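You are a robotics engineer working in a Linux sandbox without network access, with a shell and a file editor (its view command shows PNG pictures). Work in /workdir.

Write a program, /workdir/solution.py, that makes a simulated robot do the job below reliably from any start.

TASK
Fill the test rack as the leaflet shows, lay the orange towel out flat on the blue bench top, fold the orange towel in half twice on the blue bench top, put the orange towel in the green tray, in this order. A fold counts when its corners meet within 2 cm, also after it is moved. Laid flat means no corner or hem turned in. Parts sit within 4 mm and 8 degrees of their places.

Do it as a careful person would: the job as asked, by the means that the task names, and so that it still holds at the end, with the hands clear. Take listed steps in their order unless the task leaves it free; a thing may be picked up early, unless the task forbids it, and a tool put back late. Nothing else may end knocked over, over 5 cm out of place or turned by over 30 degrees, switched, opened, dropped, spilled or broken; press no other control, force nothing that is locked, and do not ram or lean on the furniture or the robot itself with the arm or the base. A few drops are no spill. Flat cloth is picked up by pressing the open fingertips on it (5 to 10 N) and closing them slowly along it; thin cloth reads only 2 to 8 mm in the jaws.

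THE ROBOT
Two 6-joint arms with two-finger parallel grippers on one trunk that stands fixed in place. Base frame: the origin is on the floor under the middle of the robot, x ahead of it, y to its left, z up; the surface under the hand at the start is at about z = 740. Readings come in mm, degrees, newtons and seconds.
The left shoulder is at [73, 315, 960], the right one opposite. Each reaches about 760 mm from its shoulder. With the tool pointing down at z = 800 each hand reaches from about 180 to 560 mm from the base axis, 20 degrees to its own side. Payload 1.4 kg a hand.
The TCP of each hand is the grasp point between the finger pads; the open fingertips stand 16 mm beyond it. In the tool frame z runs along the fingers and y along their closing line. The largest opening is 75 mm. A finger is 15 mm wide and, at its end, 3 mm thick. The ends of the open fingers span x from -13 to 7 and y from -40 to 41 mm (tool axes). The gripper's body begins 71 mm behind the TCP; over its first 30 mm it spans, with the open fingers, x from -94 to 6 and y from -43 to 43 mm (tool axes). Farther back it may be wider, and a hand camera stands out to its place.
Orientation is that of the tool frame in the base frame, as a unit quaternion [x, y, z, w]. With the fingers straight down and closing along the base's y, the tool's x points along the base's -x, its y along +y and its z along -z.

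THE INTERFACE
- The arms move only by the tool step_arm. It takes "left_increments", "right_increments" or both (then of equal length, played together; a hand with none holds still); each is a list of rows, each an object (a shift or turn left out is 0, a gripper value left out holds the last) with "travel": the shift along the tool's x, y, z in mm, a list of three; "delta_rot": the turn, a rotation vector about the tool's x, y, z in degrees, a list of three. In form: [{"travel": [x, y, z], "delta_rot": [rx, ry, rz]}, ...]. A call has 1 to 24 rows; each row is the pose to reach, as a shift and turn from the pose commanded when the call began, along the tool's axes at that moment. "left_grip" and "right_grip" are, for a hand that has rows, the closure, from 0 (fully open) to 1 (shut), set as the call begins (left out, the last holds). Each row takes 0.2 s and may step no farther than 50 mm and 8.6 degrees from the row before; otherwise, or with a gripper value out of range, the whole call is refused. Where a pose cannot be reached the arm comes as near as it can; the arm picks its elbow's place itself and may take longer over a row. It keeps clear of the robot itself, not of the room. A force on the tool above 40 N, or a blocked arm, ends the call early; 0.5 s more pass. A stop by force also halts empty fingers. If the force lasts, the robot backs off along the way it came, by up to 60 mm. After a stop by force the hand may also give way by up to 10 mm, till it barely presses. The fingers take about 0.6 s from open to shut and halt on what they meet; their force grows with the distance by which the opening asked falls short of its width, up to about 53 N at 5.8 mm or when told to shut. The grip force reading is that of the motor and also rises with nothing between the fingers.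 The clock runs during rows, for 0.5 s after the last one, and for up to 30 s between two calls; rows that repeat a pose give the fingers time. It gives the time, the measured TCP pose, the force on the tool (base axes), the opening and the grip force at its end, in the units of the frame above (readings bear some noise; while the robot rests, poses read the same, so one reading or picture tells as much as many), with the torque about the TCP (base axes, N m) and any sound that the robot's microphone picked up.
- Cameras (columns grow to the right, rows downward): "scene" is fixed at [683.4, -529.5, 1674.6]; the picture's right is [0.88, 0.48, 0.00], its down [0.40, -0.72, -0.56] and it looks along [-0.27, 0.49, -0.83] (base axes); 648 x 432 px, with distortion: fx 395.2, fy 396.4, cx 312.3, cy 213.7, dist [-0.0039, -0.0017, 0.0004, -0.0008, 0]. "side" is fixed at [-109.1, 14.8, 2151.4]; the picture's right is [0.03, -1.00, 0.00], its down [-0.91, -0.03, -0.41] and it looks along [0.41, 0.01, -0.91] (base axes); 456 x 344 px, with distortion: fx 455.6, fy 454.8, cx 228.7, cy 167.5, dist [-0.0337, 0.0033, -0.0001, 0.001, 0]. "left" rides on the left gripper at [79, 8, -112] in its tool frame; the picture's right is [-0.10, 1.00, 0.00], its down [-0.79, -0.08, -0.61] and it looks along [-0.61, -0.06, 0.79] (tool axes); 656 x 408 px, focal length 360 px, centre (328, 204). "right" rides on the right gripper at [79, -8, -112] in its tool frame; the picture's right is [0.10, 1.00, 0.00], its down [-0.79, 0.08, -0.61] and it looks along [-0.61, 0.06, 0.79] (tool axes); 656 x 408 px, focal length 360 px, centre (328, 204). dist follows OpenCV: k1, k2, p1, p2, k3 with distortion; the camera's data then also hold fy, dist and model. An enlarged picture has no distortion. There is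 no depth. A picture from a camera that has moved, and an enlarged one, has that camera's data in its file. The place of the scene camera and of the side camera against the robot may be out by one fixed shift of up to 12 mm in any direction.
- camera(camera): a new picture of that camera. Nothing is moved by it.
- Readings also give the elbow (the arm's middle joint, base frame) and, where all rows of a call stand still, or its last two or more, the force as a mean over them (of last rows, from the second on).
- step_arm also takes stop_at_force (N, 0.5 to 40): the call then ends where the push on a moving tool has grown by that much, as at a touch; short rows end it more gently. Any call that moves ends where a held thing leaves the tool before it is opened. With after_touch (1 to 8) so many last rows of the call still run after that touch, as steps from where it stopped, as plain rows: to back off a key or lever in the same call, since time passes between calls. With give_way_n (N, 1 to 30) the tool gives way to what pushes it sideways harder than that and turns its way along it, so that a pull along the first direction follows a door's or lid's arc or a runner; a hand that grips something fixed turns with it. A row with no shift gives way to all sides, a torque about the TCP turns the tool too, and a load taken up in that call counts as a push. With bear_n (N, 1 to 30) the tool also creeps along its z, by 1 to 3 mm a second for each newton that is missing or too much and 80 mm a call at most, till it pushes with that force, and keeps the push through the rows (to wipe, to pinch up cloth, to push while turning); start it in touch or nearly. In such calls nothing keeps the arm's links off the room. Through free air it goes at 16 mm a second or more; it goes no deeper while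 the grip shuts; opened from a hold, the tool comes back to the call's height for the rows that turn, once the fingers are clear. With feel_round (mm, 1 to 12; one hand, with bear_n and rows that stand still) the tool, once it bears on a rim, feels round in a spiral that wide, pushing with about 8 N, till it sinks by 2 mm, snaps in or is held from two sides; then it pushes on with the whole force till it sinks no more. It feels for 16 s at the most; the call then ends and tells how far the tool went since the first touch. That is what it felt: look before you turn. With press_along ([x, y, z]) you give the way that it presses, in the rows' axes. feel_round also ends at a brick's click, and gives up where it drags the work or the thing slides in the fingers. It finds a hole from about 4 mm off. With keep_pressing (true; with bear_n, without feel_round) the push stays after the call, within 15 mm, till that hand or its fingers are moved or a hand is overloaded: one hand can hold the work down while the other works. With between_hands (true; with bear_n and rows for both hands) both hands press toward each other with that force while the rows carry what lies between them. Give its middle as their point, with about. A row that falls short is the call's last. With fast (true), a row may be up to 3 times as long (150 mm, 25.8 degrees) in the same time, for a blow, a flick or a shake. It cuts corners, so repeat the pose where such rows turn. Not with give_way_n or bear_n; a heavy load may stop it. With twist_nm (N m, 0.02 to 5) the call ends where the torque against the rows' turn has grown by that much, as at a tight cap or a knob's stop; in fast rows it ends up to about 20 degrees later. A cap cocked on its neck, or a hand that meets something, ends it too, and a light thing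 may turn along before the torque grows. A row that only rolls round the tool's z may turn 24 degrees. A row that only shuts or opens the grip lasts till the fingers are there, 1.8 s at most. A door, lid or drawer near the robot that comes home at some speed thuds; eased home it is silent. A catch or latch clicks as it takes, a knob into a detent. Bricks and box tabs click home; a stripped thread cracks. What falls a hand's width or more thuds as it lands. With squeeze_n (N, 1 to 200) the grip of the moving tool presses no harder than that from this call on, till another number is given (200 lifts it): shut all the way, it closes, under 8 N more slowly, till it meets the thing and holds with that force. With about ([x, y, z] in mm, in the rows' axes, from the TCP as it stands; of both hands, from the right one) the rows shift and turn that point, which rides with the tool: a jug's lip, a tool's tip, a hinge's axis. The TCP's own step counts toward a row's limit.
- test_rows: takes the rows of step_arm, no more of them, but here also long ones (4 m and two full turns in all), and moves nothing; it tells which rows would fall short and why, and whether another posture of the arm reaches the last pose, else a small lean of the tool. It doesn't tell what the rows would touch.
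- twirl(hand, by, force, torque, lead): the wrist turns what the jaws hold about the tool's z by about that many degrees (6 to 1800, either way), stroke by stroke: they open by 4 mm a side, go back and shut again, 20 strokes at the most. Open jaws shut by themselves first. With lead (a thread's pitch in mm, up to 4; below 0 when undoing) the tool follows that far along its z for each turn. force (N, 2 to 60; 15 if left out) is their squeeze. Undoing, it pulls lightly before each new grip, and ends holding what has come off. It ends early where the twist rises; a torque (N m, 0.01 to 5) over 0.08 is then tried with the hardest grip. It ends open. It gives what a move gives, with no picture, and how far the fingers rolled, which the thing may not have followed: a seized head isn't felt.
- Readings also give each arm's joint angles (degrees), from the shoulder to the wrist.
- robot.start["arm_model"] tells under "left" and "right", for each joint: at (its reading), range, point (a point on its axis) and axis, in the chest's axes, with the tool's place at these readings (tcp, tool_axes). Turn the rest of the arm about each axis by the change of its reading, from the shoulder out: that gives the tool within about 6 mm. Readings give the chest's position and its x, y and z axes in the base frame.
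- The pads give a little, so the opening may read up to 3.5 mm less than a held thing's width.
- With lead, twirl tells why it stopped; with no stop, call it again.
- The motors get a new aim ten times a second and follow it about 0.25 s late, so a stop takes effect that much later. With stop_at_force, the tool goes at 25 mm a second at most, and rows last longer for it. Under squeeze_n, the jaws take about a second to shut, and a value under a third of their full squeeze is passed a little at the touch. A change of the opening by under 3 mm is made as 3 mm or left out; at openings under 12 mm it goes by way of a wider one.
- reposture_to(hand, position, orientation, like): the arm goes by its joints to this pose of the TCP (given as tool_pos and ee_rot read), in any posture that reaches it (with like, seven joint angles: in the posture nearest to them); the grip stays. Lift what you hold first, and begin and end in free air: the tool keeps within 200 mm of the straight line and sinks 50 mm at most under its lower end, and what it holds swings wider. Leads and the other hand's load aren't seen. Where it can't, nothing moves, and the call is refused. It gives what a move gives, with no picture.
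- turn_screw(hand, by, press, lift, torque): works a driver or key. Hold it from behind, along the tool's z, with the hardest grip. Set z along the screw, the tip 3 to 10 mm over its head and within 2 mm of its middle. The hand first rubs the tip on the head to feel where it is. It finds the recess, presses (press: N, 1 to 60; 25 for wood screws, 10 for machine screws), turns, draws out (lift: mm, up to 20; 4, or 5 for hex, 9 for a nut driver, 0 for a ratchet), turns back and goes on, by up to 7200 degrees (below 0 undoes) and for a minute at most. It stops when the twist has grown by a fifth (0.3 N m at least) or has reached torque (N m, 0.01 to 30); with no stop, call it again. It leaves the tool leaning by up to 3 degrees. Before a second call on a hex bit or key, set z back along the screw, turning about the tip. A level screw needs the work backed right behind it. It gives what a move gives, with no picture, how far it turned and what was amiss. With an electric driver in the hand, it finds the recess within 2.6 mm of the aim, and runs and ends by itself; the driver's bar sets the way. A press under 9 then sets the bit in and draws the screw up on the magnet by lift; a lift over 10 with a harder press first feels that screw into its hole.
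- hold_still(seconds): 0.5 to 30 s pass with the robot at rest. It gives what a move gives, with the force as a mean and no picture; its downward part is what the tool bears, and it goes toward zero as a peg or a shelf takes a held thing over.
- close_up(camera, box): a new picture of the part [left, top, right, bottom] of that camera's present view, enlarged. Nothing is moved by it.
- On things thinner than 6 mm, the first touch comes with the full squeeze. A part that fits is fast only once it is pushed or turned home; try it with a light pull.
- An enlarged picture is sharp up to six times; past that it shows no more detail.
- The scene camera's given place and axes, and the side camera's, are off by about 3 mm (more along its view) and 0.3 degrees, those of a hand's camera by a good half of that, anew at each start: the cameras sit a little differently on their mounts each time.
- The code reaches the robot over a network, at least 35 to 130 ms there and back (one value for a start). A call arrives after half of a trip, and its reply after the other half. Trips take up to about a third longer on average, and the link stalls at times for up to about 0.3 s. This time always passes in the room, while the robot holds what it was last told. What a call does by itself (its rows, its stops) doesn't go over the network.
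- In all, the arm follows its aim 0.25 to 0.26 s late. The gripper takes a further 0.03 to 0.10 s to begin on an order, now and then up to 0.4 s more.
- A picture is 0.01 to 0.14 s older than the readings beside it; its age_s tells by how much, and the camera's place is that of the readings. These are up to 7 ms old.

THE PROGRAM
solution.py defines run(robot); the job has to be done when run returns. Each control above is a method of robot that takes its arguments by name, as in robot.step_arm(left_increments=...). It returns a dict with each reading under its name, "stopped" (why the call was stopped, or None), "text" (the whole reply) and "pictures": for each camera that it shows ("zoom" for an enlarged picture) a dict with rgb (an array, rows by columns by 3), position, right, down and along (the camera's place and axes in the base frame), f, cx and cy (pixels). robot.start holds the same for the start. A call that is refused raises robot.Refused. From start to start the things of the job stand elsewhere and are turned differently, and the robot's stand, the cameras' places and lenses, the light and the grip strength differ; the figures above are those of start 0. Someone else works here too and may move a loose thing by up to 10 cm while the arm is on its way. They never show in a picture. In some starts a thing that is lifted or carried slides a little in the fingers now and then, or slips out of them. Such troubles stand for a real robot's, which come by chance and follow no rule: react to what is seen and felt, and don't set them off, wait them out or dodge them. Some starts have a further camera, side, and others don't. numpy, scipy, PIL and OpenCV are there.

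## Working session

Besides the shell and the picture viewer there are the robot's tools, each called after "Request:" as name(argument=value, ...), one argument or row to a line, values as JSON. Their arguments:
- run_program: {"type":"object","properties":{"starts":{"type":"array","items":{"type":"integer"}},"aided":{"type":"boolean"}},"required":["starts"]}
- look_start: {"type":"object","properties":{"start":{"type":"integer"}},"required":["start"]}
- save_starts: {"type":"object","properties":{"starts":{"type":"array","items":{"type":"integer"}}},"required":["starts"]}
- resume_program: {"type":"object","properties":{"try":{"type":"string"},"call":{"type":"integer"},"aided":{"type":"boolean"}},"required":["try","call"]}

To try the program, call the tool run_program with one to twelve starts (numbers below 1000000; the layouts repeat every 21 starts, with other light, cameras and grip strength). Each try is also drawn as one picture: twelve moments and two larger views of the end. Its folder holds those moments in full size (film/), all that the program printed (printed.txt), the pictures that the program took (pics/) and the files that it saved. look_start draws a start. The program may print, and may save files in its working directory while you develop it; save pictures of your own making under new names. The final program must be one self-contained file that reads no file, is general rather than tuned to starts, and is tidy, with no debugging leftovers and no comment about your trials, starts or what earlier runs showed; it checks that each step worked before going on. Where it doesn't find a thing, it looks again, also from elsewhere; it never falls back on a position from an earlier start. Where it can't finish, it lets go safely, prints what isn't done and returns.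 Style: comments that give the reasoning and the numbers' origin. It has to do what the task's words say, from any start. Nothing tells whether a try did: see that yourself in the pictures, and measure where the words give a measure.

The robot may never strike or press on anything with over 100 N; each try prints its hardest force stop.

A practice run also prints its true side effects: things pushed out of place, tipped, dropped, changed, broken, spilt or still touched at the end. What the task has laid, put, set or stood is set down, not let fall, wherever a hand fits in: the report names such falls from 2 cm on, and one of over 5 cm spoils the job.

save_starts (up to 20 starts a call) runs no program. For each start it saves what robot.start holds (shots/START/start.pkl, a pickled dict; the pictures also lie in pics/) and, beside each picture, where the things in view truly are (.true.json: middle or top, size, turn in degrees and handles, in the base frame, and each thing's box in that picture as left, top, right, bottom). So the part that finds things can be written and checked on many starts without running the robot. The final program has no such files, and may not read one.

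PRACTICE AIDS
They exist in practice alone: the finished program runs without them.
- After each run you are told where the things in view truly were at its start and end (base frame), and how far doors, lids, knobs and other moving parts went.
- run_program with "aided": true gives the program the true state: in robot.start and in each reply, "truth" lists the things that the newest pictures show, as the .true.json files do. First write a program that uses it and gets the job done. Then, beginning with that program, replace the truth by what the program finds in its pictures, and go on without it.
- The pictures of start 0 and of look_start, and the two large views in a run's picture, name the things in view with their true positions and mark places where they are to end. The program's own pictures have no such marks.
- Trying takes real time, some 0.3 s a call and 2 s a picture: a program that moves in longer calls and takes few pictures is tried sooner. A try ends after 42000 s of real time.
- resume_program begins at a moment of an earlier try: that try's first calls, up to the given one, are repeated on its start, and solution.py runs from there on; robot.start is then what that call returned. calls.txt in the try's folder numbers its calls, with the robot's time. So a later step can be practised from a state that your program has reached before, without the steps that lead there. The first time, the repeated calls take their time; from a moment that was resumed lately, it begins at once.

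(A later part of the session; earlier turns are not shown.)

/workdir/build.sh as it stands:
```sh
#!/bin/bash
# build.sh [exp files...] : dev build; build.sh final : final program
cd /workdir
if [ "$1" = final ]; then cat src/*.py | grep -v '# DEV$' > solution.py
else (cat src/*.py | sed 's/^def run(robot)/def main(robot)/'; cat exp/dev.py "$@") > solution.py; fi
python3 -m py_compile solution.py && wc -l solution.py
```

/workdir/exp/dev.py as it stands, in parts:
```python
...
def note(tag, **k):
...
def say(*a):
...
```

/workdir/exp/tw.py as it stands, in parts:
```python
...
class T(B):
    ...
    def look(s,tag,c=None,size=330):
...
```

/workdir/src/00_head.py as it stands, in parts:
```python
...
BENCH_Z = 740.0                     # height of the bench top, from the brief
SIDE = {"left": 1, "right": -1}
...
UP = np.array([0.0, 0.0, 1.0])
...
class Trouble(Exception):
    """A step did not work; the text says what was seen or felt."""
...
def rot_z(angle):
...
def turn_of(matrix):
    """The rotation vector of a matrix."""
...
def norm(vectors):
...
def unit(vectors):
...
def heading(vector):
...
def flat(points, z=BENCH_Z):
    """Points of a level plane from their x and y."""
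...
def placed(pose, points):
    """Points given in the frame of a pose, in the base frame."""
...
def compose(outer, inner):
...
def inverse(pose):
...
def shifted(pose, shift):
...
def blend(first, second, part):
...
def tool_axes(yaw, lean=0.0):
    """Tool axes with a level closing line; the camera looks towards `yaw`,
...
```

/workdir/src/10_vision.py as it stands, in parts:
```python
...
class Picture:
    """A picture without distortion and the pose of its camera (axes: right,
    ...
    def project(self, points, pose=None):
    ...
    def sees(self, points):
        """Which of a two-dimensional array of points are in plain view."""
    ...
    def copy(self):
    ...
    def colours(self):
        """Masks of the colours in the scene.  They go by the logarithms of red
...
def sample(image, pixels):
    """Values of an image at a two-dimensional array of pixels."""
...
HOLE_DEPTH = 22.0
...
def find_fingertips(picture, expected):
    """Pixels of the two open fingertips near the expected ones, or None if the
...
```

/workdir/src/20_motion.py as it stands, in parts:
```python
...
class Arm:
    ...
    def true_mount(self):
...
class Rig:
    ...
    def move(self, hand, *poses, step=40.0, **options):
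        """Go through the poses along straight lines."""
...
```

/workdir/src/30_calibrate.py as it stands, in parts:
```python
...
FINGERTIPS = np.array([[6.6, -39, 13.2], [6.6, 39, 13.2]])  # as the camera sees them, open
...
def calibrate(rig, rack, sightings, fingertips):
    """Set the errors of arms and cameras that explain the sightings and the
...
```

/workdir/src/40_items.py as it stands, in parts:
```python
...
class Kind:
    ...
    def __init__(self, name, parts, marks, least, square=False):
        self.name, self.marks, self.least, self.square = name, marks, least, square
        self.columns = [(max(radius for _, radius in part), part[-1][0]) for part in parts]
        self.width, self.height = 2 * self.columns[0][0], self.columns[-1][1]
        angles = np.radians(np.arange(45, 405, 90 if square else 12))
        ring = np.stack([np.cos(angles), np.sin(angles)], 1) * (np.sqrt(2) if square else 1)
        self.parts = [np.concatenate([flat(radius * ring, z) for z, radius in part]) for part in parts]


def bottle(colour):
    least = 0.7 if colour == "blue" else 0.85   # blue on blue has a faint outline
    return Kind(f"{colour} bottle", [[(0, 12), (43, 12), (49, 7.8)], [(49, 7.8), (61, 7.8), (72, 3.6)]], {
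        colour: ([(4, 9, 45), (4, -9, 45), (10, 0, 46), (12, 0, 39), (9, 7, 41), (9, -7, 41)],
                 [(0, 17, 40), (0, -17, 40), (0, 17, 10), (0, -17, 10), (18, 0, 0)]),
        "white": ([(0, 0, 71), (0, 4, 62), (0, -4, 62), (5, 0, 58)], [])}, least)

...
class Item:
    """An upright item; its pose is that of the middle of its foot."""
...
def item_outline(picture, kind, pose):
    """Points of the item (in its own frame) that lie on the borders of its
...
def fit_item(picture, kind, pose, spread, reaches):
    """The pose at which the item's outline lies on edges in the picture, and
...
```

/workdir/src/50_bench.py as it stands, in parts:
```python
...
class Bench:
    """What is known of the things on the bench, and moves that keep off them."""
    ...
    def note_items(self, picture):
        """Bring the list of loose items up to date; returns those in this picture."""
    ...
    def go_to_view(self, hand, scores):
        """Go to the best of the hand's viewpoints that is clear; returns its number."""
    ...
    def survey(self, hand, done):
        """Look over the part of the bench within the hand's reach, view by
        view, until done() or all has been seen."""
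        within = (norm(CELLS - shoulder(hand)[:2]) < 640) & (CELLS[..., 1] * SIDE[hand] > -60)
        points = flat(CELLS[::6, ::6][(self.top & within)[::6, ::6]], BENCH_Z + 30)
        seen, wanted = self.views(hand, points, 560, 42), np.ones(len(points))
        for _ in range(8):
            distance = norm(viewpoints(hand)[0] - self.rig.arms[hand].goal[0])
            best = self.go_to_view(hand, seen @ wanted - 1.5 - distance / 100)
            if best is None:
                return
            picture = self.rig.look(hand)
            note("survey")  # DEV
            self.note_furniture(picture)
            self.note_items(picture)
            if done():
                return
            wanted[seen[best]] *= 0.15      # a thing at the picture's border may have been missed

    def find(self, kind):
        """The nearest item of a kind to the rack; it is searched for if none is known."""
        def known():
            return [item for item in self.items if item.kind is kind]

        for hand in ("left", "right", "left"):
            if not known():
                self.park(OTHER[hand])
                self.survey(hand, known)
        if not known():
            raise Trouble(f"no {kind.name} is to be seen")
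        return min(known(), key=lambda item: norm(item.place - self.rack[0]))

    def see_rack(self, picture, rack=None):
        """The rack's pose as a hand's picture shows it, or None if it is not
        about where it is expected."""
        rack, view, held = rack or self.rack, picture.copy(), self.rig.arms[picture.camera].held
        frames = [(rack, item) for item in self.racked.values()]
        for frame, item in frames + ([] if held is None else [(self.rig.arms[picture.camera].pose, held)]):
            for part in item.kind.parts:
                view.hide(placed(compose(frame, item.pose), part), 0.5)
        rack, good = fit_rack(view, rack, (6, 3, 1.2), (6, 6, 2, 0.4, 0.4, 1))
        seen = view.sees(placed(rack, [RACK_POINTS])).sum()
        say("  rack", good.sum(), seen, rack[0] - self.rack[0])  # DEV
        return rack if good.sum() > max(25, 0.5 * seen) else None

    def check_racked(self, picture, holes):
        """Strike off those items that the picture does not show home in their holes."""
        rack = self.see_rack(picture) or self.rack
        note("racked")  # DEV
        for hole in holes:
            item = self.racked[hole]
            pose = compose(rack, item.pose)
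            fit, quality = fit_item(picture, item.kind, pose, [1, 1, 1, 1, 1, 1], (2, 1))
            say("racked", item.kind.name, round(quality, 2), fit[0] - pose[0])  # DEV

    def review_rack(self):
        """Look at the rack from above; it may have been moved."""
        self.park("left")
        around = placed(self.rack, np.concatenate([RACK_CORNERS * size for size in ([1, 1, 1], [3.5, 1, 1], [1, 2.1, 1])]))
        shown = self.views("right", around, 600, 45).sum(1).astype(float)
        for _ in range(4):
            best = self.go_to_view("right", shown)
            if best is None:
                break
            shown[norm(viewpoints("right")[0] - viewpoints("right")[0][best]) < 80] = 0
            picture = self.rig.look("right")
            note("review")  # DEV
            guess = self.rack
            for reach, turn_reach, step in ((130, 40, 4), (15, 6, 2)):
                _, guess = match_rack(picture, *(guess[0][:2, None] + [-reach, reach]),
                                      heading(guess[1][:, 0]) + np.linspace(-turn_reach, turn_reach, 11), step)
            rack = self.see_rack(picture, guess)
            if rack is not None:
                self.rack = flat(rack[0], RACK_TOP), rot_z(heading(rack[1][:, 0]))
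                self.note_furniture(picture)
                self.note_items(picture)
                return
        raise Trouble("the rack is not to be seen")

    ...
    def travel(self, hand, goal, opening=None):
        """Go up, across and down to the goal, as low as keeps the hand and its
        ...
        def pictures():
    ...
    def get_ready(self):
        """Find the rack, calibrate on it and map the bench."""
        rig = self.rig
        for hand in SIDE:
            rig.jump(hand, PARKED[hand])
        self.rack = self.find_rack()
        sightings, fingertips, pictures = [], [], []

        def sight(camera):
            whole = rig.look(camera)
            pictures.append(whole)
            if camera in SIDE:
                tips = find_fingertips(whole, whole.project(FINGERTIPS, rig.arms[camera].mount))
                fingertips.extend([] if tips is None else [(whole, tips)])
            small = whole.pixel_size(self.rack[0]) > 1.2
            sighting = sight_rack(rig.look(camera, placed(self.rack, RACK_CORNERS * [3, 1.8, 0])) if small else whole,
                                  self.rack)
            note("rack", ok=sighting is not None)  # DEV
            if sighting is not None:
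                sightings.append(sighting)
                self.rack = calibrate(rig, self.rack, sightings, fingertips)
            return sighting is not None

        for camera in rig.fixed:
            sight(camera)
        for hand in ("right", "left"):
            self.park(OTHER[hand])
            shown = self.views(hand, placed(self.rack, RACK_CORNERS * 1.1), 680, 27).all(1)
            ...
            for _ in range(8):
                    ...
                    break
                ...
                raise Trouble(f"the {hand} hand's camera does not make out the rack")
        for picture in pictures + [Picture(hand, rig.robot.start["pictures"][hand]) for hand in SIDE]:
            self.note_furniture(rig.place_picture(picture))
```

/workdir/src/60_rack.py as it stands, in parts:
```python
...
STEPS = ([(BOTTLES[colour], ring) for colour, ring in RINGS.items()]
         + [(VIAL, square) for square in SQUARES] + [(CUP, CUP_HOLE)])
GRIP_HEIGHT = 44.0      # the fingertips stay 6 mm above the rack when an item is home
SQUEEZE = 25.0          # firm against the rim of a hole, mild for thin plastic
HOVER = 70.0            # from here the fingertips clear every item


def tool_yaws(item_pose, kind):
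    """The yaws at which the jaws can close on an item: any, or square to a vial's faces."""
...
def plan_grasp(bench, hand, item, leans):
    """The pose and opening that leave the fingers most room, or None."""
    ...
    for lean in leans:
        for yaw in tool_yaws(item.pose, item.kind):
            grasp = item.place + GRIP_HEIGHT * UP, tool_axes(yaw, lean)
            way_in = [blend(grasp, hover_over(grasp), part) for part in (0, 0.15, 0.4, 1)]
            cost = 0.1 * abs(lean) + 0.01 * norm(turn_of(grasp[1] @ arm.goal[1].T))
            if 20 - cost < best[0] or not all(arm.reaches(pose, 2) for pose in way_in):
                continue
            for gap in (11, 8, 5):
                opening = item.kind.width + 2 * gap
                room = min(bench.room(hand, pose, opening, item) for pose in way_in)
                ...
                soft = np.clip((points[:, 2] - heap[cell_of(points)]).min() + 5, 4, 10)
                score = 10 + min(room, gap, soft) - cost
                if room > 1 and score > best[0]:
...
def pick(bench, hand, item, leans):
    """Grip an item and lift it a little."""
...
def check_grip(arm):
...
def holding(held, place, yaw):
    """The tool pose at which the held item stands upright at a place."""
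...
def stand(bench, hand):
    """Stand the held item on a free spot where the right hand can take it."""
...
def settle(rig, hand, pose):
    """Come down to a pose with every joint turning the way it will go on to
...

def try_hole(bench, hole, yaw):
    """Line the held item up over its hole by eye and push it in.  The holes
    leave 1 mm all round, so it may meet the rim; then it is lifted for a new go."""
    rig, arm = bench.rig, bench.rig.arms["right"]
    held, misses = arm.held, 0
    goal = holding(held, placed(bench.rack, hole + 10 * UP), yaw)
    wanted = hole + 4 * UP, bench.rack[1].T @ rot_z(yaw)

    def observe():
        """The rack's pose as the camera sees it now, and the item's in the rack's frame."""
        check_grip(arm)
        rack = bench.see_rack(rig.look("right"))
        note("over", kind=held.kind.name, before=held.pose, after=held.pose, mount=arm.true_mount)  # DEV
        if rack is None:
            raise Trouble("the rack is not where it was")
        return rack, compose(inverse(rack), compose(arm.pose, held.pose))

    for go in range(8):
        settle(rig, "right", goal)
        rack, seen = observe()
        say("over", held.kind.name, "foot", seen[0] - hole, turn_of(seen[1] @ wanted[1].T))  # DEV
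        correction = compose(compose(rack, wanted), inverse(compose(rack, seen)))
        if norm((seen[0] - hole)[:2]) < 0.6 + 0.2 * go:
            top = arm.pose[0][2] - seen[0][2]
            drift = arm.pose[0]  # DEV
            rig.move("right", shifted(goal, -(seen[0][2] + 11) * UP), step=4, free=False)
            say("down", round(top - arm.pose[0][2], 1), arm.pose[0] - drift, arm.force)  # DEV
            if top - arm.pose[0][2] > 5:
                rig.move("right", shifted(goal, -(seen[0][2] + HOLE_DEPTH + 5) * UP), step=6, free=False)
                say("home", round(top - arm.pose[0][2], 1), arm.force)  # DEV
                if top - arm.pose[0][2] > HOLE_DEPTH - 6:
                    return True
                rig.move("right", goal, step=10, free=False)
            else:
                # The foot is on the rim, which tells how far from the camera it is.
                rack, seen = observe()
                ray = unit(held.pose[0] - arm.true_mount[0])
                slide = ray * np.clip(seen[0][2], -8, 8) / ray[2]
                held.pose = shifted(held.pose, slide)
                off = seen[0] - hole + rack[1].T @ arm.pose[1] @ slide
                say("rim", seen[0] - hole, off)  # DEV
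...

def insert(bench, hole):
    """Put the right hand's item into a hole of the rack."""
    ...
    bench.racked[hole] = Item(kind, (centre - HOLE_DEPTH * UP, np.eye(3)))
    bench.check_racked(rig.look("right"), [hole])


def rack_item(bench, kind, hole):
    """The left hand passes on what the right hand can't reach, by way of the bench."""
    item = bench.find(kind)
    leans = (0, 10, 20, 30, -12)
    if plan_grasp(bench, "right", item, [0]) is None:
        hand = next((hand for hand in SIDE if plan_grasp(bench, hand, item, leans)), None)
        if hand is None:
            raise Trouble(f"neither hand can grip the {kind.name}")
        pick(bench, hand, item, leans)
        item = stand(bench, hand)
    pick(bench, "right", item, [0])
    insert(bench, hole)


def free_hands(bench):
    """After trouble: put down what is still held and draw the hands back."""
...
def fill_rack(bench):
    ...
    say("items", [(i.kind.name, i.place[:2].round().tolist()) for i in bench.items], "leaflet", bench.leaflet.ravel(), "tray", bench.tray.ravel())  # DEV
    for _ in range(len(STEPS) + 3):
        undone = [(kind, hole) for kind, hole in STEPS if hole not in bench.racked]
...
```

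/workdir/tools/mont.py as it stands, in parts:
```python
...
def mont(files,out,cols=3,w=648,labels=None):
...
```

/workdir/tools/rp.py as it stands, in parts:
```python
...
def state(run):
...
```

View /workdir/v/a.png

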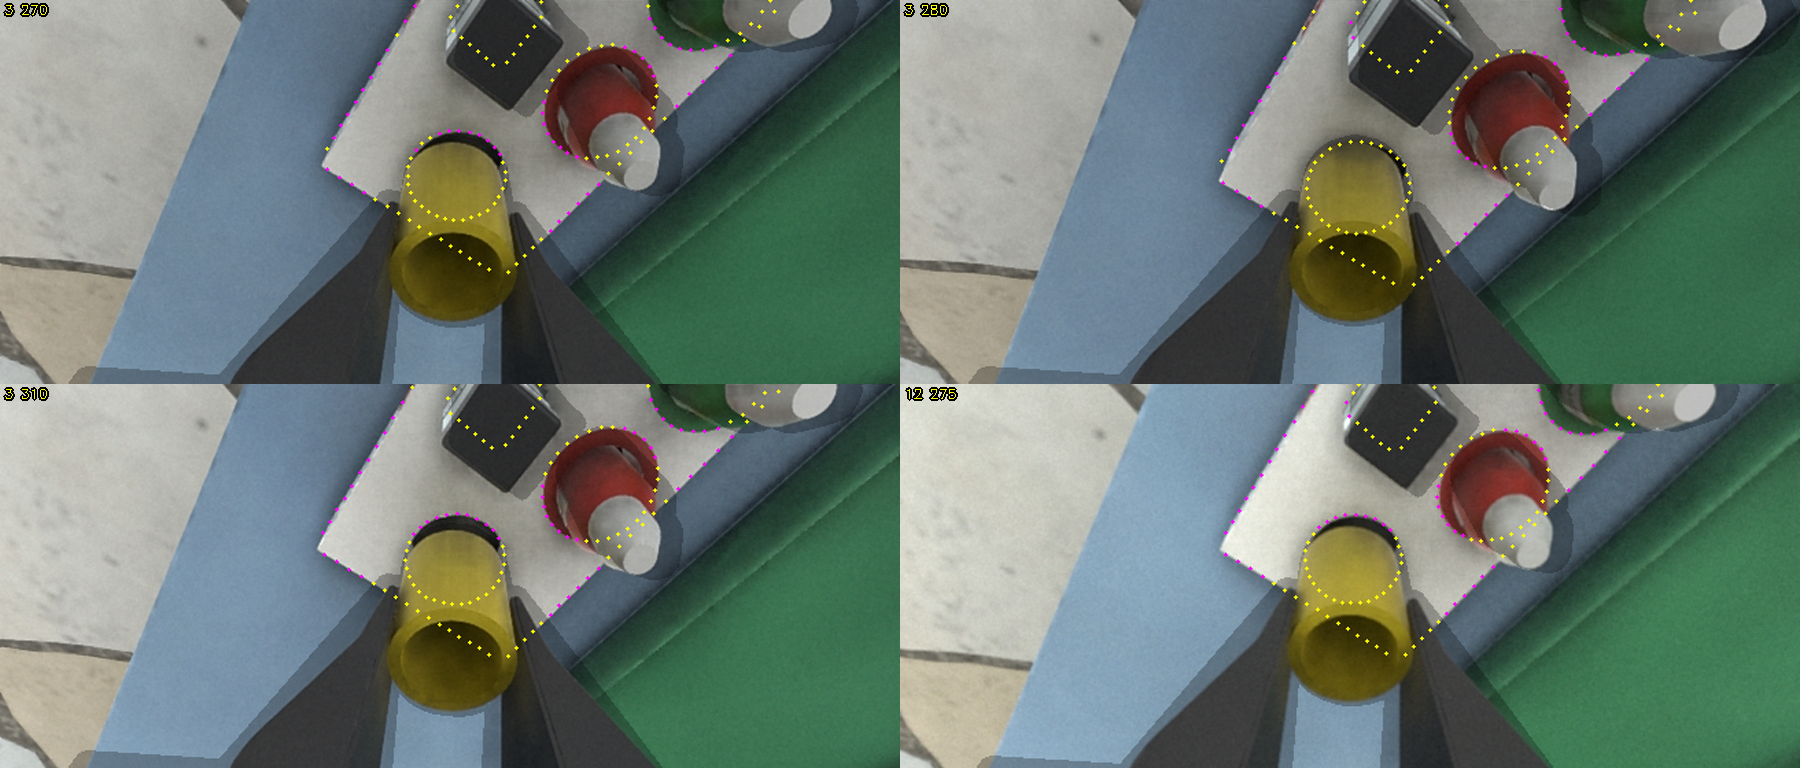

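```bash
cd /workdir && cat > tools/c3.py <<'E'
from rp import *
import copy
NAME={'blue bottle':'acidity','green bottle':'ammonia','red bottle':'nitrite','vial':'vial','cup':'cup'}
ims=[];lab=[];res={}
for s in (3,12,7,11,1):
    S,L,rig,P,pic,r=state(f'009_start{s}'); b=S.Bench(rig); S.say=lambda *a:None
    for p in P:
        if p['tag'] not in('racked','review'): continue
        q=pic(p)
        tr=[t for t in p['truth'] if t['name']=='test rack']
        if not tr: continue
        tr=tr[0]; rack=(np.array(tr['centre'])+[0,0,14.],S.rot_z(tr['yaw']+90))
        b.rack=rack
        b.racked={h:S.Item(kk,(S.flat(h,-22),np.eye(3))) for kk,h in S.STEPS if any(S.norm(np.array(t['centre'][:2])-S.placed(rack,S.flat(h,0))[:2])<3 and t['centre'][2]<785 for t in p['truth'] if 'size' in t and 'centre' in t and 'rack' not in t['name'])}
        fit=b.see_rack(q)
        if fit is None: print('norack',s,p['n']); continue
        im=q.rgb[:,:,::-1].copy()
        for kk,h in S.STEPS:
            k=copy.copy(kk); k.parts=[np.maximum(x,[-99,-99,kk.height-25]) for x in kk.parts[-1:]]
            pose=S.compose(fit,(S.flat(h,-22),np.eye(3)))
            if not q.sees(S.placed(pose,k.parts[0])[None]).all(): continue
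            f,ql=S.fit_item(q,k,pose,[1.5,1.5,0.5,0,0,0],(3,2,1))
            res.setdefault((kk.name[-4:],p['tag'],h in b.racked),[]).append(round(float(ql),2))
            for u in S.item_outline(q,k,f)[1]: cv2.circle(im,(int(u[0]+.5),int(u[1]+.5)),0,(255,0,255),-1)
        if s in(3,12) and len(b.racked)in(3,7): ims.append(im); lab.append(f"{s} {p['n']}")
for k in sorted(res): print(k,sorted(res[k]))
mont(ims[:4],'v/a.png',2,900,lab)
E
python3 tools/c3.py
```

```text
('cup', 'racked', False) [0.42, 0.43, 0.43, 0.43, 0.44, 0.44, 0.45, 0.47, 0.47, 0.47, 0.49, 0.49]
('cup', 'racked', True) [0.43]
('cup', 'review', False) [0.47, 0.49, 0.49, 0.49, 0.49, 0.5, 0.5, 0.51, 0.51, 0.51, 0.51, 0.51, 0.52]
('ttle', 'racked', False) [0.11, 0.13, 0.13, 0.16, 0.17, 0.18, 0.19, 0.2, 0.22, 0.22]
('ttle', 'racked', True) [0.82, 0.82, 0.83, 0.85, 0.85, 0.87, 0.89, 0.89, 0.89, 0.9, 0.9, 0.91, 0.91, 0.91, 0.92, 0.92, 0.92, 0.95, 0.95, 0.95, 0.96, 0.96, 0.97, 0.97, 0.98, 0.98, 0.98, 0.98, 0.99, 0.99, 1.0, 1.0, 1.0, 1.0, 1.0, 1.0, 1.0, 1.0, 1.0, 1.0, 1.0, 1.0]
('ttle', 'review', False) [0.28, 0.29, 0.31, 0.31, 0.37, 0.55]
('ttle', 'review', True) [0.7, 0.72, 0.73, 0.8, 0.92, 0.93, 0.94, 0.94, 0.94, 0.95, 0.95, 0.96, 0.97, 0.97, 0.97, 0.98, 0.98, 0.98, 0.98, 0.98, 0.99, 0.99, 0.99, 0.99, 0.99, 0.99, 0.99, 0.99, 0.99, 0.99, 0.99, 0.99, 1.0, 1.0, 1.0, 1.0, 1.0, 1.0, 1.0, 1.0, 1.0, 1.0, 1.0, 1.0, 1.0, 1.0, 1.0, 1.0, 1.0, 1.0, 1.0, 1.0, 1.0, 1.0, 1.0, 1.0, 1.0, 1.0, 1.0]
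('vial', 'racked', False) [0.0, 0.0, 0.04, 0.05, 0.06, 0.06, 0.08, 0.09, 0.11, 0.11, 0.11, 0.11, 0.12, 0.14, 0.14, 0.15, 0.18, 0.19, 0.19, 0.2, 0.22, 0.27, 0.28, 0.3, 0.32, 0.42, 0.44, 0.46]
('vial', 'racked', True) [0.82, 0.84, 0.85, 0.88, 0.89, 0.91, 0.91, 0.91, 0.91, 0.92, 0.92, 0.93, 0.93, 0.93, 0.94, 0.95, 0.95, 0.96]
('vial', 'review', False) [0.06, 0.07, 0.08, 0.1, 0.11, 0.12, 0.13, 0.15, 0.15, 0.15, 0.16, 0.17, 0.19, 0.21, 0.22, 0.23, 0.27, 0.28, 0.31, 0.32, 0.32, 0.34, 0.34, 0.35, 0.38, 0.41, 0.43, 0.46, 0.47, 0.5, 0.52]
('vial', 'review', True) [0.86, 0.86, 0.86, 0.88, 0.9, 0.9, 0.9, 0.91, 0.91, 0.91, 0.91, 0.91, 0.92, 0.92, 0.93, 0.93, 0.93, 0.93, 0.93, 0.93, 0.93, 0.93, 0.93, 0.94, 0.94, 0.94, 0.94, 0.94, 0.95, 0.96, 0.96, 0.96, 0.97]
```

View /workdir/v/a.png

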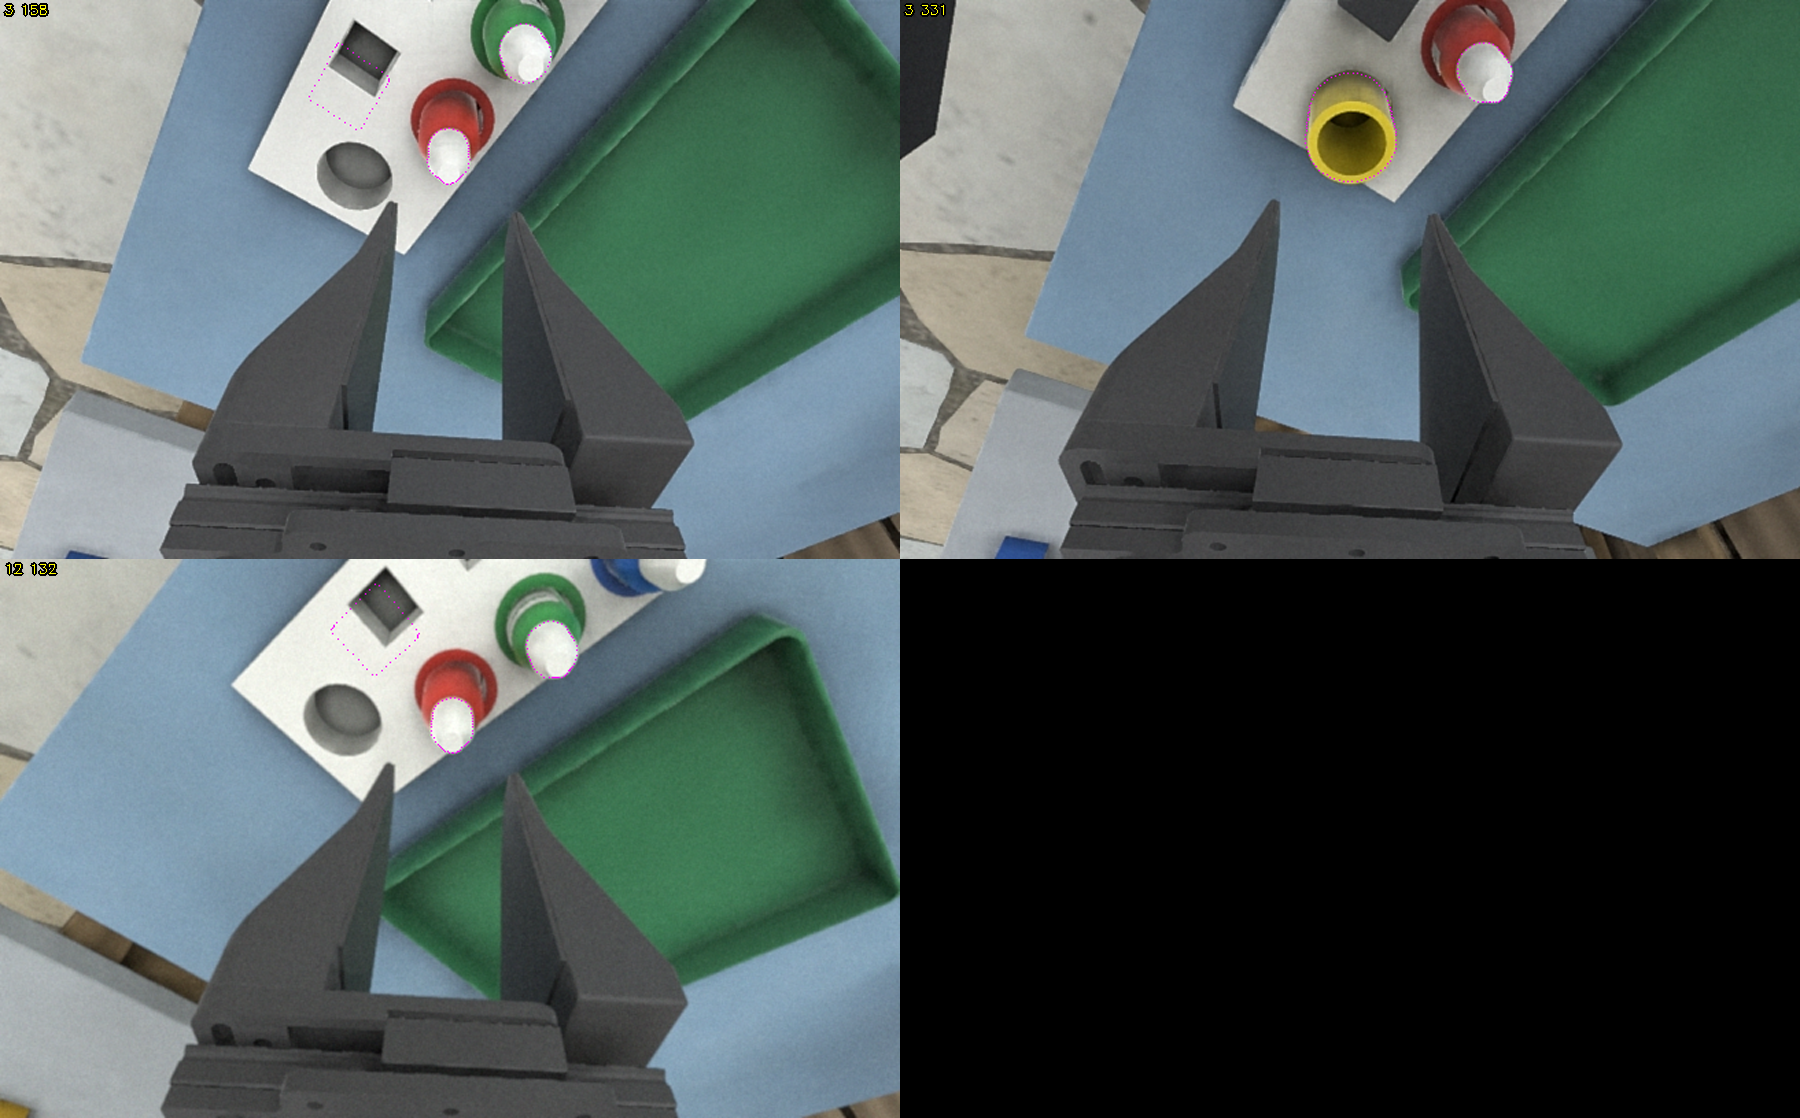

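```bash
cd /workdir && sed -i 's/kk.height-25/22/' tools/c3.py && python3 tools/c3.py | grep cup; python3 - <<'E'
s=open('src/40_items.py').read()
s=s.replace('''        self.parts = [np.concatenate([flat(radius * ring, z) for z, radius in part]) for part in parts]
''','''        self.parts = [np.concatenate([flat(radius * ring, z) for z, radius in part]) for part in parts]

    @property
    def top(self):
        """The kind's uppermost part, as far as it stands out of the rack."""
        top = copy.copy(self)
        top.parts = [np.maximum(self.parts[-1], [-np.inf, -np.inf, HOLE_DEPTH])]
        return top
''')
open('src/40_items.py','w').write(s)

s=open('src/50_bench.py').read()
a=s.index('    def check_racked'); b=s.index('    def review_rack')
s=s[:a]+'''    def shows_home(self, picture, rack, hole):
        """Whether the picture shows the top of a racked item where it belongs.
        Over an empty hole at most half of that outline finds edges."""
        item = self.racked[hole]
        quality = fit_item(picture, item.kind.top, compose(rack, item.pose), [1.5, 1.5, 0.5, 0, 0, 0], (3, 2, 1))[1]
        say("racked", item.kind.name, round(quality, 2))  # DEV
        return quality > 0.58

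'''+s[b:]
s=s.replace('''        """Look at the rack from above; it may have been moved."""''','''        """Look at the rack from above, since it may have been moved, and strike
        off the items that two pictures do not show home in it."""''')
s=s.replace('''        for _ in range(4):
            best = self.go_to_view("right", shown)''','''        doubted, looks = list(self.racked), 0
        for _ in range(5):
            best = self.go_to_view("right", shown)''')
s=s.replace('''                self.note_items(picture)
                return
        raise Trouble("the rack is not to be seen")''','''                self.note_items(picture)
                doubted, looks = [hole for hole in doubted if not self.shows_home(picture, rack, hole)], looks + 1
                if not doubted or looks == 2:
                    self.racked = {hole: item for hole, item in self.racked.items() if hole not in doubted}
                    return
        raise Trouble("the rack is not to be seen")''')
s=s.replace('''    def find(self, kind):
        """The nearest item of a kind to the rack; it is searched for if none is known."""''','''    def find(self, kind):
        """The items of a kind, nearest the rack first; they are searched for if none is known."""''')
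s=s.replace("        return min(known(), key=lambda item: norm(item.place - self.rack[0]))","        return sorted(known(), key=lambda item: norm(item.place - self.rack[0]))")
s=s.replace("return rack if good.sum() > max(25, 0.5 * seen) else None","return rack if good.sum() > max(25, 0.45 * seen) else None")
s=s.replace('''        sightings, fingertips, pictures = [], [], []

        def sight(camera):
            whole = rig.look(camera)
            pictures.append(whole)
            if camera in SIDE:
                tips = find_fingertips(whole, whole.project(FINGERTIPS, rig.arms[camera].mount))
                fingertips.extend([] if tips is None else [(whole, tips)])
''','''        sightings, fingertips, pictures = [], [], []

        def keep(picture):
            pictures.append(picture)
            if picture.camera in SIDE:
                tips = find_fingertips(picture, picture.project(FINGERTIPS, rig.arms[picture.camera].mount))
                fingertips.extend([] if tips is None else [(picture, tips)])

        def sight(camera):
            whole = rig.look(camera)
            keep(whole)
''')
s=s.replace('''        for camera in rig.fixed:
            sight(camera)
''','''        for hand in SIDE:
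            keep(Picture(hand, rig.robot.start["pictures"][hand]))
        for camera in rig.fixed:
            sight(camera)
''')
s=s.replace('''        for picture in pictures + [Picture(hand, rig.robot.start["pictures"][hand]) for hand in SIDE]:
''','''            if not any(picture.camera == hand for picture, _ in fingertips):
                # They stand out against the bare bench beside the rack.
                self.travel(hand, (flat(self.rack[0] + [0, 160, 0], BENCH_Z + 150), tool_axes(-30 * SIDE[hand])))
                keep(rig.look(hand))
                self.rack = calibrate(rig, self.rack, sightings, fingertips)
        for picture in pictures[len(SIDE):] + pictures[:len(SIDE)]:
''')
open('src/50_bench.py','w').write(s)

s=open('src/60_rack.py').read()
s=s.replace('''        for yaw in tool_yaws(item.pose, item.kind):
            grasp = item.place + GRIP_HEIGHT * UP, tool_axes(yaw, lean)''','''        # The closing jaws turn a vial square to themselves, if it is not too far askew.
        for yaw, askew in itertools.product(tool_yaws(item.pose, item.kind), (0, -20, 20) if item.kind.square else [0]):
            grasp = item.place + GRIP_HEIGHT * UP, tool_axes(yaw + askew, lean)''')
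s=s.replace("cost = 0.1 * abs(lean) + 0.01","cost = 0.1 * abs(lean) + 0.25 * abs(askew) + 0.01")
s=s.replace("opening = item.kind.width + 2 * gap","opening = item.kind.width + 0.3 * abs(askew) + 2 * gap")
s=s.replace("score = 10 + min(room, gap, soft) - cost","score = 15 + min(room, gap, soft) - cost").replace("if 20 - cost < best[0]","if 25 - cost < best[0]")
a=s.index('def try_hole'); b=s.index('def insert')
s=s[:a]+'''def try_hole(bench, hole, yaw):
    """Line the held item up over its hole by eye and push it in.  The holes
    leave 1 mm all round, so it may meet the rim; then it is lifted for a new go."""
    rig, arm = bench.rig, bench.rig.arms["right"]
    held, misses = arm.held, 0
    goal = holding(held, placed(bench.rack, hole + 9 * UP), yaw)
    wanted = hole + 5 * UP, bench.rack[1].T @ rot_z(yaw)

    def observe():
        """The rack's pose as the camera sees it now, and the item's in the rack's frame."""
        check_grip(arm)
        rack = bench.see_rack(rig.look("right"))
        note("over", kind=held.kind.name, before=held.pose, after=held.pose, mount=arm.true_mount)  # DEV
        if rack is None:
            raise Trouble("the rack is not where it was")
        return rack, compose(inverse(rack), compose(arm.pose, held.pose))

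    for go in range(12):
        settle(rig, "right", goal)
        rack, seen = observe()
        say("over", held.kind.name, "foot", seen[0] - hole, turn_of(seen[1] @ wanted[1].T))  # DEV
        # The joints stop with a scatter of about 1 mm, so the errors are averaged.
        corrected = compose(compose(compose(rack, wanted), inverse(compose(rack, seen))), goal)
        start, goal = goal, blend(goal, corrected, 1 / min(go + 1, 3))
        if norm((seen[0] - hole)[:2]) > 0.9 + 0.07 * go:
            continue
        top = arm.pose[0][2] - seen[0][2]
        drift = arm.pose[0]  # DEV
        rig.move("right", shifted(start, -(seen[0][2] + 11) * UP), step=4, free=False)
        say("down", round(top - arm.pose[0][2], 1), arm.pose[0] - drift, arm.force)  # DEV
        if top - arm.pose[0][2] > 5:
            rig.move("right", shifted(start, -(seen[0][2] + HOLE_DEPTH + 5) * UP), step=6, free=False)
            say("home", round(top - arm.pose[0][2], 1), arm.force)  # DEV
            if top - arm.pose[0][2] > HOLE_DEPTH - 6:
                return True
            rig.move("right", start, step=10, free=False)
        else:
            # The foot is on the rim, which tells how far from the camera it is.
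            ray = unit(held.pose[0] - arm.true_mount[0])
            slide = ray * np.clip(observe()[1][0][2], -8, 8) / ray[2]
            held.pose, goal = shifted(held.pose, slide), shifted(goal, -goal[1] @ slide)
            say("rim", slide)  # DEV
        misses += 1
        if misses == 5:
            break
    rig.move("right", shifted(goal, 12 * UP), step=10, free=False)
    return False


'''+s[b:]
s=s.replace('''    bench.check_racked(rig.look("right"), [hole])
''','''    picture = rig.look("right")
    note("racked")  # DEV
    if not bench.shows_home(picture, bench.see_rack(picture) or bench.rack, hole):
        bench.review_rack()
''')
a=s.index('def rack_item'); b=s.index('def free_hands')
s=s[:a]+'''def rack_item(bench, kind, hole):
    """The left hand passes on what the right hand can't reach, by way of the bench."""
    ways = [("right", [0]), ("left", LEANS), ("right", LEANS)]
    for item, (hand, leans) in itertools.product(bench.find(kind), ways):
        if plan_grasp(bench, hand, item, leans) is not None:
            if leans is LEANS:
                pick(bench, hand, item, leans)
                item = stand(bench, hand)
            pick(bench, "right", item, [0])
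            return insert(bench, hole)
    raise Trouble(f"neither hand can grip the {kind.name}")


'''+s[b:]
s=s.replace('''HOVER = 70.0            # from here the fingertips clear every item
''','''HOVER = 70.0            # from here the fingertips clear every item
LEANS = (0, 10, 20, 30, 40, -12)    # a leaning hand reaches farther, or nearer
''')
a=s.index('    for _ in range(len(STEPS) + 3):')
s=s[:a]+'''    for _ in range(len(STEPS) + 8):
        undone = [(kind, hole) for kind, hole in STEPS if hole not in bench.racked]
        try:
            if undone:
                rack_item(bench, *undone[0])
            else:
                bench.review_rack()
                if len(bench.racked) == len(STEPS):
                    return
        except Trouble as trouble:
            print(f"Trying again: {trouble}.")
            say("TROUBLE", trouble)  # DEV
            free_hands(bench)
            bench.review_rack()
    raise Trouble("missing in the rack: " + ", ".join(kind.name for kind, hole in STEPS if hole not in bench.racked))
'''
open('src/60_rack.py','w').write(s)
E
./build.sh; cat exp/e4.py | head -80; cat exp/tw.py | head -60
```

```text
('cup', 'racked', False) [0.38, 0.4, 0.4, 0.41, 0.41, 0.41, 0.42, 0.43, 0.47, 0.48, 0.49]
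('cup', 'racked', True) [0.7]
('cup', 'review', False) [0.46, 0.47, 0.47, 0.48, 0.48, 0.49, 0.49, 0.49, 0.49, 0.5, 0.51, 0.52, 0.53]
1544 solution.py
def main(robot):
    rig = Rig(robot); h = 'right'; arm = rig.arms[h]
    rig.jump('left', (np.array([230, 560, 1000.]), tool_axes(55)))
    rig.jump(h, (np.array([400, -300, 950.]), tool_axes(0)))
    out = []
    for lean, zs, yaws in ((0, (784, 830, 880, 940, 1010), (-90, -45, 0, 45, 90)), (-15, (784, 860), (0,)), (25, (784, 860, 940, 1060), (0, 60))):
        for z in zs:
            for yaw in yaws:
                for y in (-640, -540, -460, -380, -300, -220, -140, -60, 20):
                    xs = [x for x in np.arange(370, 135, -10.)]
                    P = [(np.array([x, y, z], float), tool_axes(yaw, lean)) for x in xs]
                    P = [p for p in P if within_range(joints_for(h, p), -3)]
                    if len(P) < 2: continue
                    rows = [compose(inverse(arm.aim), p) for p in P]
                    r = robot.r.test_rows(right_increments=[{'travel': a.tolist(), 'delta_rot': turn_of(b).tolist()} for a, b in rows])
                    out.append((P, r['text']))
    pickle.dump(out, open('probe.pkl', 'wb')); say(len(out), list(r.keys()))
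LO=np.array([-140,-80,20,-85,-80,-114.]); HI=np.array([140,112,170,85,80,114.])
def okq(q): return q is not None and (q>LO).all() and (q<HI).all()
def lean(h,p,yaw,t0=0):
    d=np.asarray(p[:2])-[60,300*SIDE[h]]; a=np.degrees(np.arctan2(d[1],d[0]))
    for t in np.arange(t0,100,1.):
        R=rz(a)@ry(-t)@rz(yaw-a)@DOWN
        if okq(ik(h,p,R)): return R
    print('UNREACH',h,p,yaw); return R
def rad(h,p): return np.degrees(np.arctan2(p[1]-300*SIDE[h],p[0]-60))
class T(B):
    def __init__(s,robot):
        B.__init__(s,robot); s.yaw={h:0. for h in SIDE}
    def mv(s,v=30,hold=0,kw={},**goals):
        paths={}
        n=1
        for h,(p,yaw) in goals.items():
            p=np.asarray(p,float); n=max(n,np.linalg.norm(p-s.cmd[h][0])/v,np.linalg.norm(rv(lean(h,p,yaw)@s.cmd[h][1].T))/5)
        n=int(np.ceil(n))
        for h,(p,yaw) in goals.items():
            p=np.asarray(p,float); p0=s.cmd[h][0]; y0=s.yaw[h]
            way=[(p0+(p-p0)*i/n,lean(h,p0+(p-p0)*i/n,y0+(yaw-y0)*i/n)) for i in range(1,n+1)]
            P=s.path(h,way,48,8.3); paths[h]=P+[P[-1]]*hold; s.yaw[h]=yaw
        return s.play(paths,**kw)
    def grip(s,h,g,n=2,**kw): return s.play({h:[s.cmd[h]]*n},**{h+'_grip':g},**kw)
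    def towel(s):
        for l in s.log[::-1]:
            for t in l['truth'] or []:
                if t['name']=='orange towel': return t
        return thing(s,'orange towel')[0]
    def look(s,tag,c=None,size=330):
        c=np.array(s.towel()['centre'] if c is None else c)
        for cam in ('scene','side'):
            sc=s.cams[cam]; u=proj(sc,c); w=size*sc['f']/np.linalg.norm(c-sc['position']); H,W=sc['rgb'].shape[:2]
            s.pic(cam,[max(0,u[0]-w*1.2),max(0,u[1]-w*.85),min(W,u[0]+w*1.2),min(H,u[1]+w*.85)],tag=tag)
        t=s.towel(); print(tag,s.last['time'],np.int32(t['own_corners']).tolist(),t['lies_open'],'wall',int(time.time()-s.t0))
def clear(b):
    bench=np.array(thing(b,'blue bench top')[0]['top'])
    items={tuple(t['centre']):t for t in b.r.start['truth'] if t['name'].startswith('sample') or 'bottle' in t['name']}
    h='left'; k=0
    for c,t in sorted(items.items(),key=lambda a:-a[0][1]):
        c=np.array(c); yaw=rad(h,c)
        if 'vial' in t['name']: yaw=yaw+(t['yaw']-yaw+45)%90-45
        b.mv(left=([c[0],c[1],860],yaw),v=45,kw=dict(left_grip=0.25)); b.mv(left=([c[0],c[1],778],yaw),hold=1); b.grip(h,1,3)
        b.mv(left=([c[0],c[1],880],yaw),v=45)
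        d=[bench[0]-420,bench[1]+560]
        b.mv(left=([max(d[0],150),d[1]+130,880],rad(h,d)),v=45); b.grip(h,0.25,1)
```

```bash
cd /workdir && python3 - <<'E'
s=open('src/50_bench.py').read()
a=s.index('    def shows_home'); b=s.index('    def review_rack')
s=s[:a]+'''    def shows_home(self, picture, rack, hole):
        """Whether the picture shows the top of a racked item where it belongs,
        by its outline and its colour; over an empty hole each is half right at most."""
        kind, pose = self.racked[hole].kind, compose(rack, self.racked[hole].pose)
        pose, quality = fit_item(picture, kind.top, pose, [1.5, 1.5, 0.5, 0, 0, 0], (3, 2, 1))
        colour, (marks, _) = next(iter(kind.marks.items()))
        marks = placed((pose[0], rot_z(heading(picture.pose[0] - pose[0]))), [m for m in marks if m[2] > 30])
        marked = sample(picture.colours[colour], picture.project([marks])).mean()
        say("racked", kind.name, round(quality, 2), round(marked, 2))  # DEV
        return quality + 0.5 * marked > 0.88

'''+s[b:]
open('src/50_bench.py','w').write(s)
s=open('tools/c3.py').read()
a=s.index("            k=copy.copy(kk)"); b=s.index("        if s in(3,12)")
s=s[:a]+'''            pose=S.compose(fit,(S.flat(h,-22),np.eye(3)))
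            if not q.sees(S.placed(pose,kk.top.parts[0])[None]).all(): continue
            was=h in b.racked; b.racked[h]=S.Item(kk,(S.flat(h,-22),np.eye(3))); got=[]
            S.say=lambda *a:got.append(a); b.shows_home(q,fit,h)
            if not was: del b.racked[h]
            res.setdefault((kk.name[-4:],was),[]).append(round(float(got[-1][2]+.5*got[-1][3]),2))
'''+s[b:].replace("sorted(res[k])","sorted(res[k])[:6],sorted(res[k])[-6:]")
open('tools/c3.py','w').write(s)
E
./build.sh; python3 tools/c3.py; ls runs/005_start0 runs/005_start0/* | head -70; sed -n 1,80p exp/e2.py
```

```text
1547 solution.py
('cup', False) [0.38, 0.4, 0.4, 0.41, 0.41, 0.41] [0.49, 0.49, 0.5, 0.51, 0.52, 0.53]
('cup', True) [1.2] [1.2]
('ttle', False) [0.11, 0.13, 0.13, 0.17, 0.22, 0.27] [0.31, 0.33, 0.36, 0.37, 0.37, 0.55]
('ttle', True) [1.09, 1.2, 1.21, 1.23, 1.23, 1.26] [1.5, 1.5, 1.5, 1.5, 1.5, 1.5]
('vial', False) [0.04, 0.06, 0.06, 0.06, 0.08, 0.1] [0.44, 0.46, 0.46, 0.47, 0.5, 0.52]
('vial', True) [1.32, 1.34, 1.35, 1.36, 1.36, 1.36] [1.45, 1.46, 1.46, 1.46, 1.46, 1.47]
runs/005_start0/calls.txt
runs/005_start0/film.png
runs/005_start0/log.pkl
runs/005_start0/printed.txt
runs/005_start0/solution.py

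runs/005_start0:
calls.txt
film
film.png
log.pkl
pics
printed.txt
solution.py

runs/005_start0/film:
00_0s.png
01_12s.png
02_18s.png
03_32s.png
04_45s.png
05_57s.png
06_67s.png
07_80s.png
08_91s.png
09_102s.png
10_110s.png
11_122s.png

runs/005_start0/pics:
000_left.json
000_left.png
000_right.json
000_right.png
000_scene.json
000_scene.png
000_side.json
000_side.png
056_zoom.json
056_zoom.png
057_zoom.json
057_zoom.png
060_left.json
060_left.png
062_left.json
062_left.png
065_left.json
065_left.png
067_zoom.json
067_zoom.png
068_zoom.json
068_zoom.png
071_zoom.json
071_zoom.png
072_zoom.json
072_zoom.png
075_zoom.json
075_zoom.png
076_zoom.json
076_zoom.png
081_zoom.json
081_zoom.png
082_zoom.json
082_zoom.png
085_zoom.json
085_zoom.png
086_zoom.json
086_zoom.png
089_zoom.json
089_zoom.png
def run(robot):
    b=T(robot); b.cams=robot.start['pictures']; b.t0=time.time()
    try:
        clear(b); print('cleared',b.n,b.last['time'],time.time()-b.t0)
        bench=np.array(thing(b,'blue bench top')[0]['top'])
        b.mv(right=([250,-330,980],0),v=45)
        b.look('heap')
        h='left'; c=np.array(b.towel()['own_corners']); c=c[3]; m=np.array(b.towel()['centre']); c=c+(m-c)/np.linalg.norm(m-c)*25
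        yaw=rad(h,c)
        b.mv(left=([c[0],c[1],860],yaw),v=45,kw=dict(left_grip=0.3)); b.pic(h)
        b.mv(left=([c[0],c[1],740],yaw),v=20,hold=2); b.show(h,'press'); b.pic(h)
        b.grip(h,1,5); b.show(h,'shut'); b.pic(h)
        b.mv(left=([c[0],c[1],900],yaw)); b.show(h,'lift'); b.look('lift1')
        b.mv(left=([480,150,1200],-20),hold=3); b.show(h,'lift'); b.look('hang',[480,150,1000])
        b.mv(left=([480,150,1200],70),hold=3); b.look('hang2',[480,150,1000])
        b.mv(left=([480,150,1200],-20),hold=3)
        b.mv(left=([bench[0]-150,bench[1]-50,1170],-30),hold=3)
        b.mv(left=([bench[0]-150,bench[1]+100,950],-10),v=20); b.look('lay1')
        b.mv(left=([bench[0]-150,bench[1]+330,775],0),v=20); b.look('lay2')
        b.grip(h,0.3,4); b.mv(left=([bench[0]-250,bench[1]+400,950],0)); b.look('laid')
    finally: b.dump()
```

```bash
cd /workdir && python3 tools/mont.py v/a.png 6 320 $(ls runs/005_start0/pics/*zoom.png | head -18) $(ls runs/005_start3/pics/*zoom.png | tail -6) && cat runs/005_start0/printed.txt | tail -20; sed -n '/^def run/,$p' runs/005_start0/solution.py
```

```text
cleared 42 81.3 229.92478036880493
heap 83.2 [[588, 374, 743], [655, 268, 744], [582, 230, 769], [496, 429, 743]] 0.29 wall 235
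press t 88.1 p [515.1 409.2 761.2] dp [ 1.8 -2.1 21.2] dR [ 0.  -0.3 -0.6] dq [-0.3 -2.1 -0.7  2.4  0.  -0.3] F [-0.8, 0.2, 6.7] w 53.0
shut t 91.1 p [515.3 413.6 761.1] dp [ 2.   2.3 21.1] dR [ 1.  -0.3 -0.4] dq [-0.1 -1.9 -1.2  2.5  0.9 -0.3] F [-8.1, -1.9, 6.6] w 4.5
lift t 93.2 p [513.6 412.7 891.7] dp [ 0.3  1.4 -8.3] dR [ 0.6  0.7 -0.2] dq [-0.1  0.8  0.6 -0.9  0.8 -0.2] F [7.8, 1.9, -0.3] w 4.3
lift1 93.2 [[587, 384, 746], [655, 268, 743], [552, 228, 744], [515, 449, 815]] 0.27 wall 308
lift t 97.3 p [ 479.3  154.6 1179.9] dp [ -0.7   4.6 -20.1] dR [1.3 3.2 0.5] dq [ 0.5 -2.1  7.5 -2.1  0.1 -0.1] F [1.1, 1.8, -2.9] w 4.2
hang 97.3 [[570, 134, 996], [449, 156, 827], [548, 186, 906], [531, 191, 1155]] 0.13 wall 350
hang2 102.5 [[569, 200, 987], [532, 82, 831], [471, 102, 906], [458, 169, 1121]] 0.13 wall 418
lay1 113.8 [[549, 44, 766], [414, -23, 743], [482, 45, 743], [495, 129, 896]] 0.16 wall 557
lay2 117.4 [[544, 94, 743], [401, -17, 754], [479, 40, 743], [474, 274, 742]] 0.41 wall 602
laid 121.4 [[544, 94, 743], [401, -17, 754], [479, 40, 743], [474, 273, 743]] 0.42 wall 634
def run(robot):
    b=T(robot); b.cams=robot.start['pictures']; b.t0=time.time()
    try:
        clear(b); print('cleared',b.n,b.last['time'],time.time()-b.t0)
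        bench=np.array(thing(b,'blue bench top')[0]['top'])
        b.mv(right=([250,-330,980],0),v=45)
        b.look('heap')
        h='left'; c=np.array(b.towel()['own_corners']); c=c[3]; m=np.array(b.towel()['centre']); c=c+(m-c)/np.linalg.norm(m-c)*25
        yaw=rad(h,c)
        b.mv(left=([c[0],c[1],860],yaw),v=45,kw=dict(left_grip=0.3)); b.pic(h)
        b.mv(left=([c[0],c[1],740],yaw),v=20,hold=2); b.show(h,'press'); b.pic(h)
        b.grip(h,1,5); b.show(h,'shut'); b.pic(h)
        b.mv(left=([c[0],c[1],900],yaw)); b.show(h,'lift'); b.look('lift1')
        b.mv(left=([480,150,1200],-20),hold=3); b.show(h,'lift'); b.look('hang',[480,150,1000])
        b.mv(left=([480,150,1200],70),hold=3); b.look('hang2',[480,150,1000])
        b.mv(left=([480,150,1200],-20),hold=3)
        b.mv(left=([bench[0]-150,bench[1]-50,1170],-30),hold=3)
        b.mv(left=([bench[0]-150,bench[1]+100,950],-10),v=20); b.look('lay1')
        b.mv(left=([bench[0]-150,bench[1]+330,775],0),v=20); b.look('lay2')
        b.grip(h,0.3,4); b.mv(left=([bench[0]-250,bench[1]+400,950],0)); b.look('laid')
    finally: b.dump()
```

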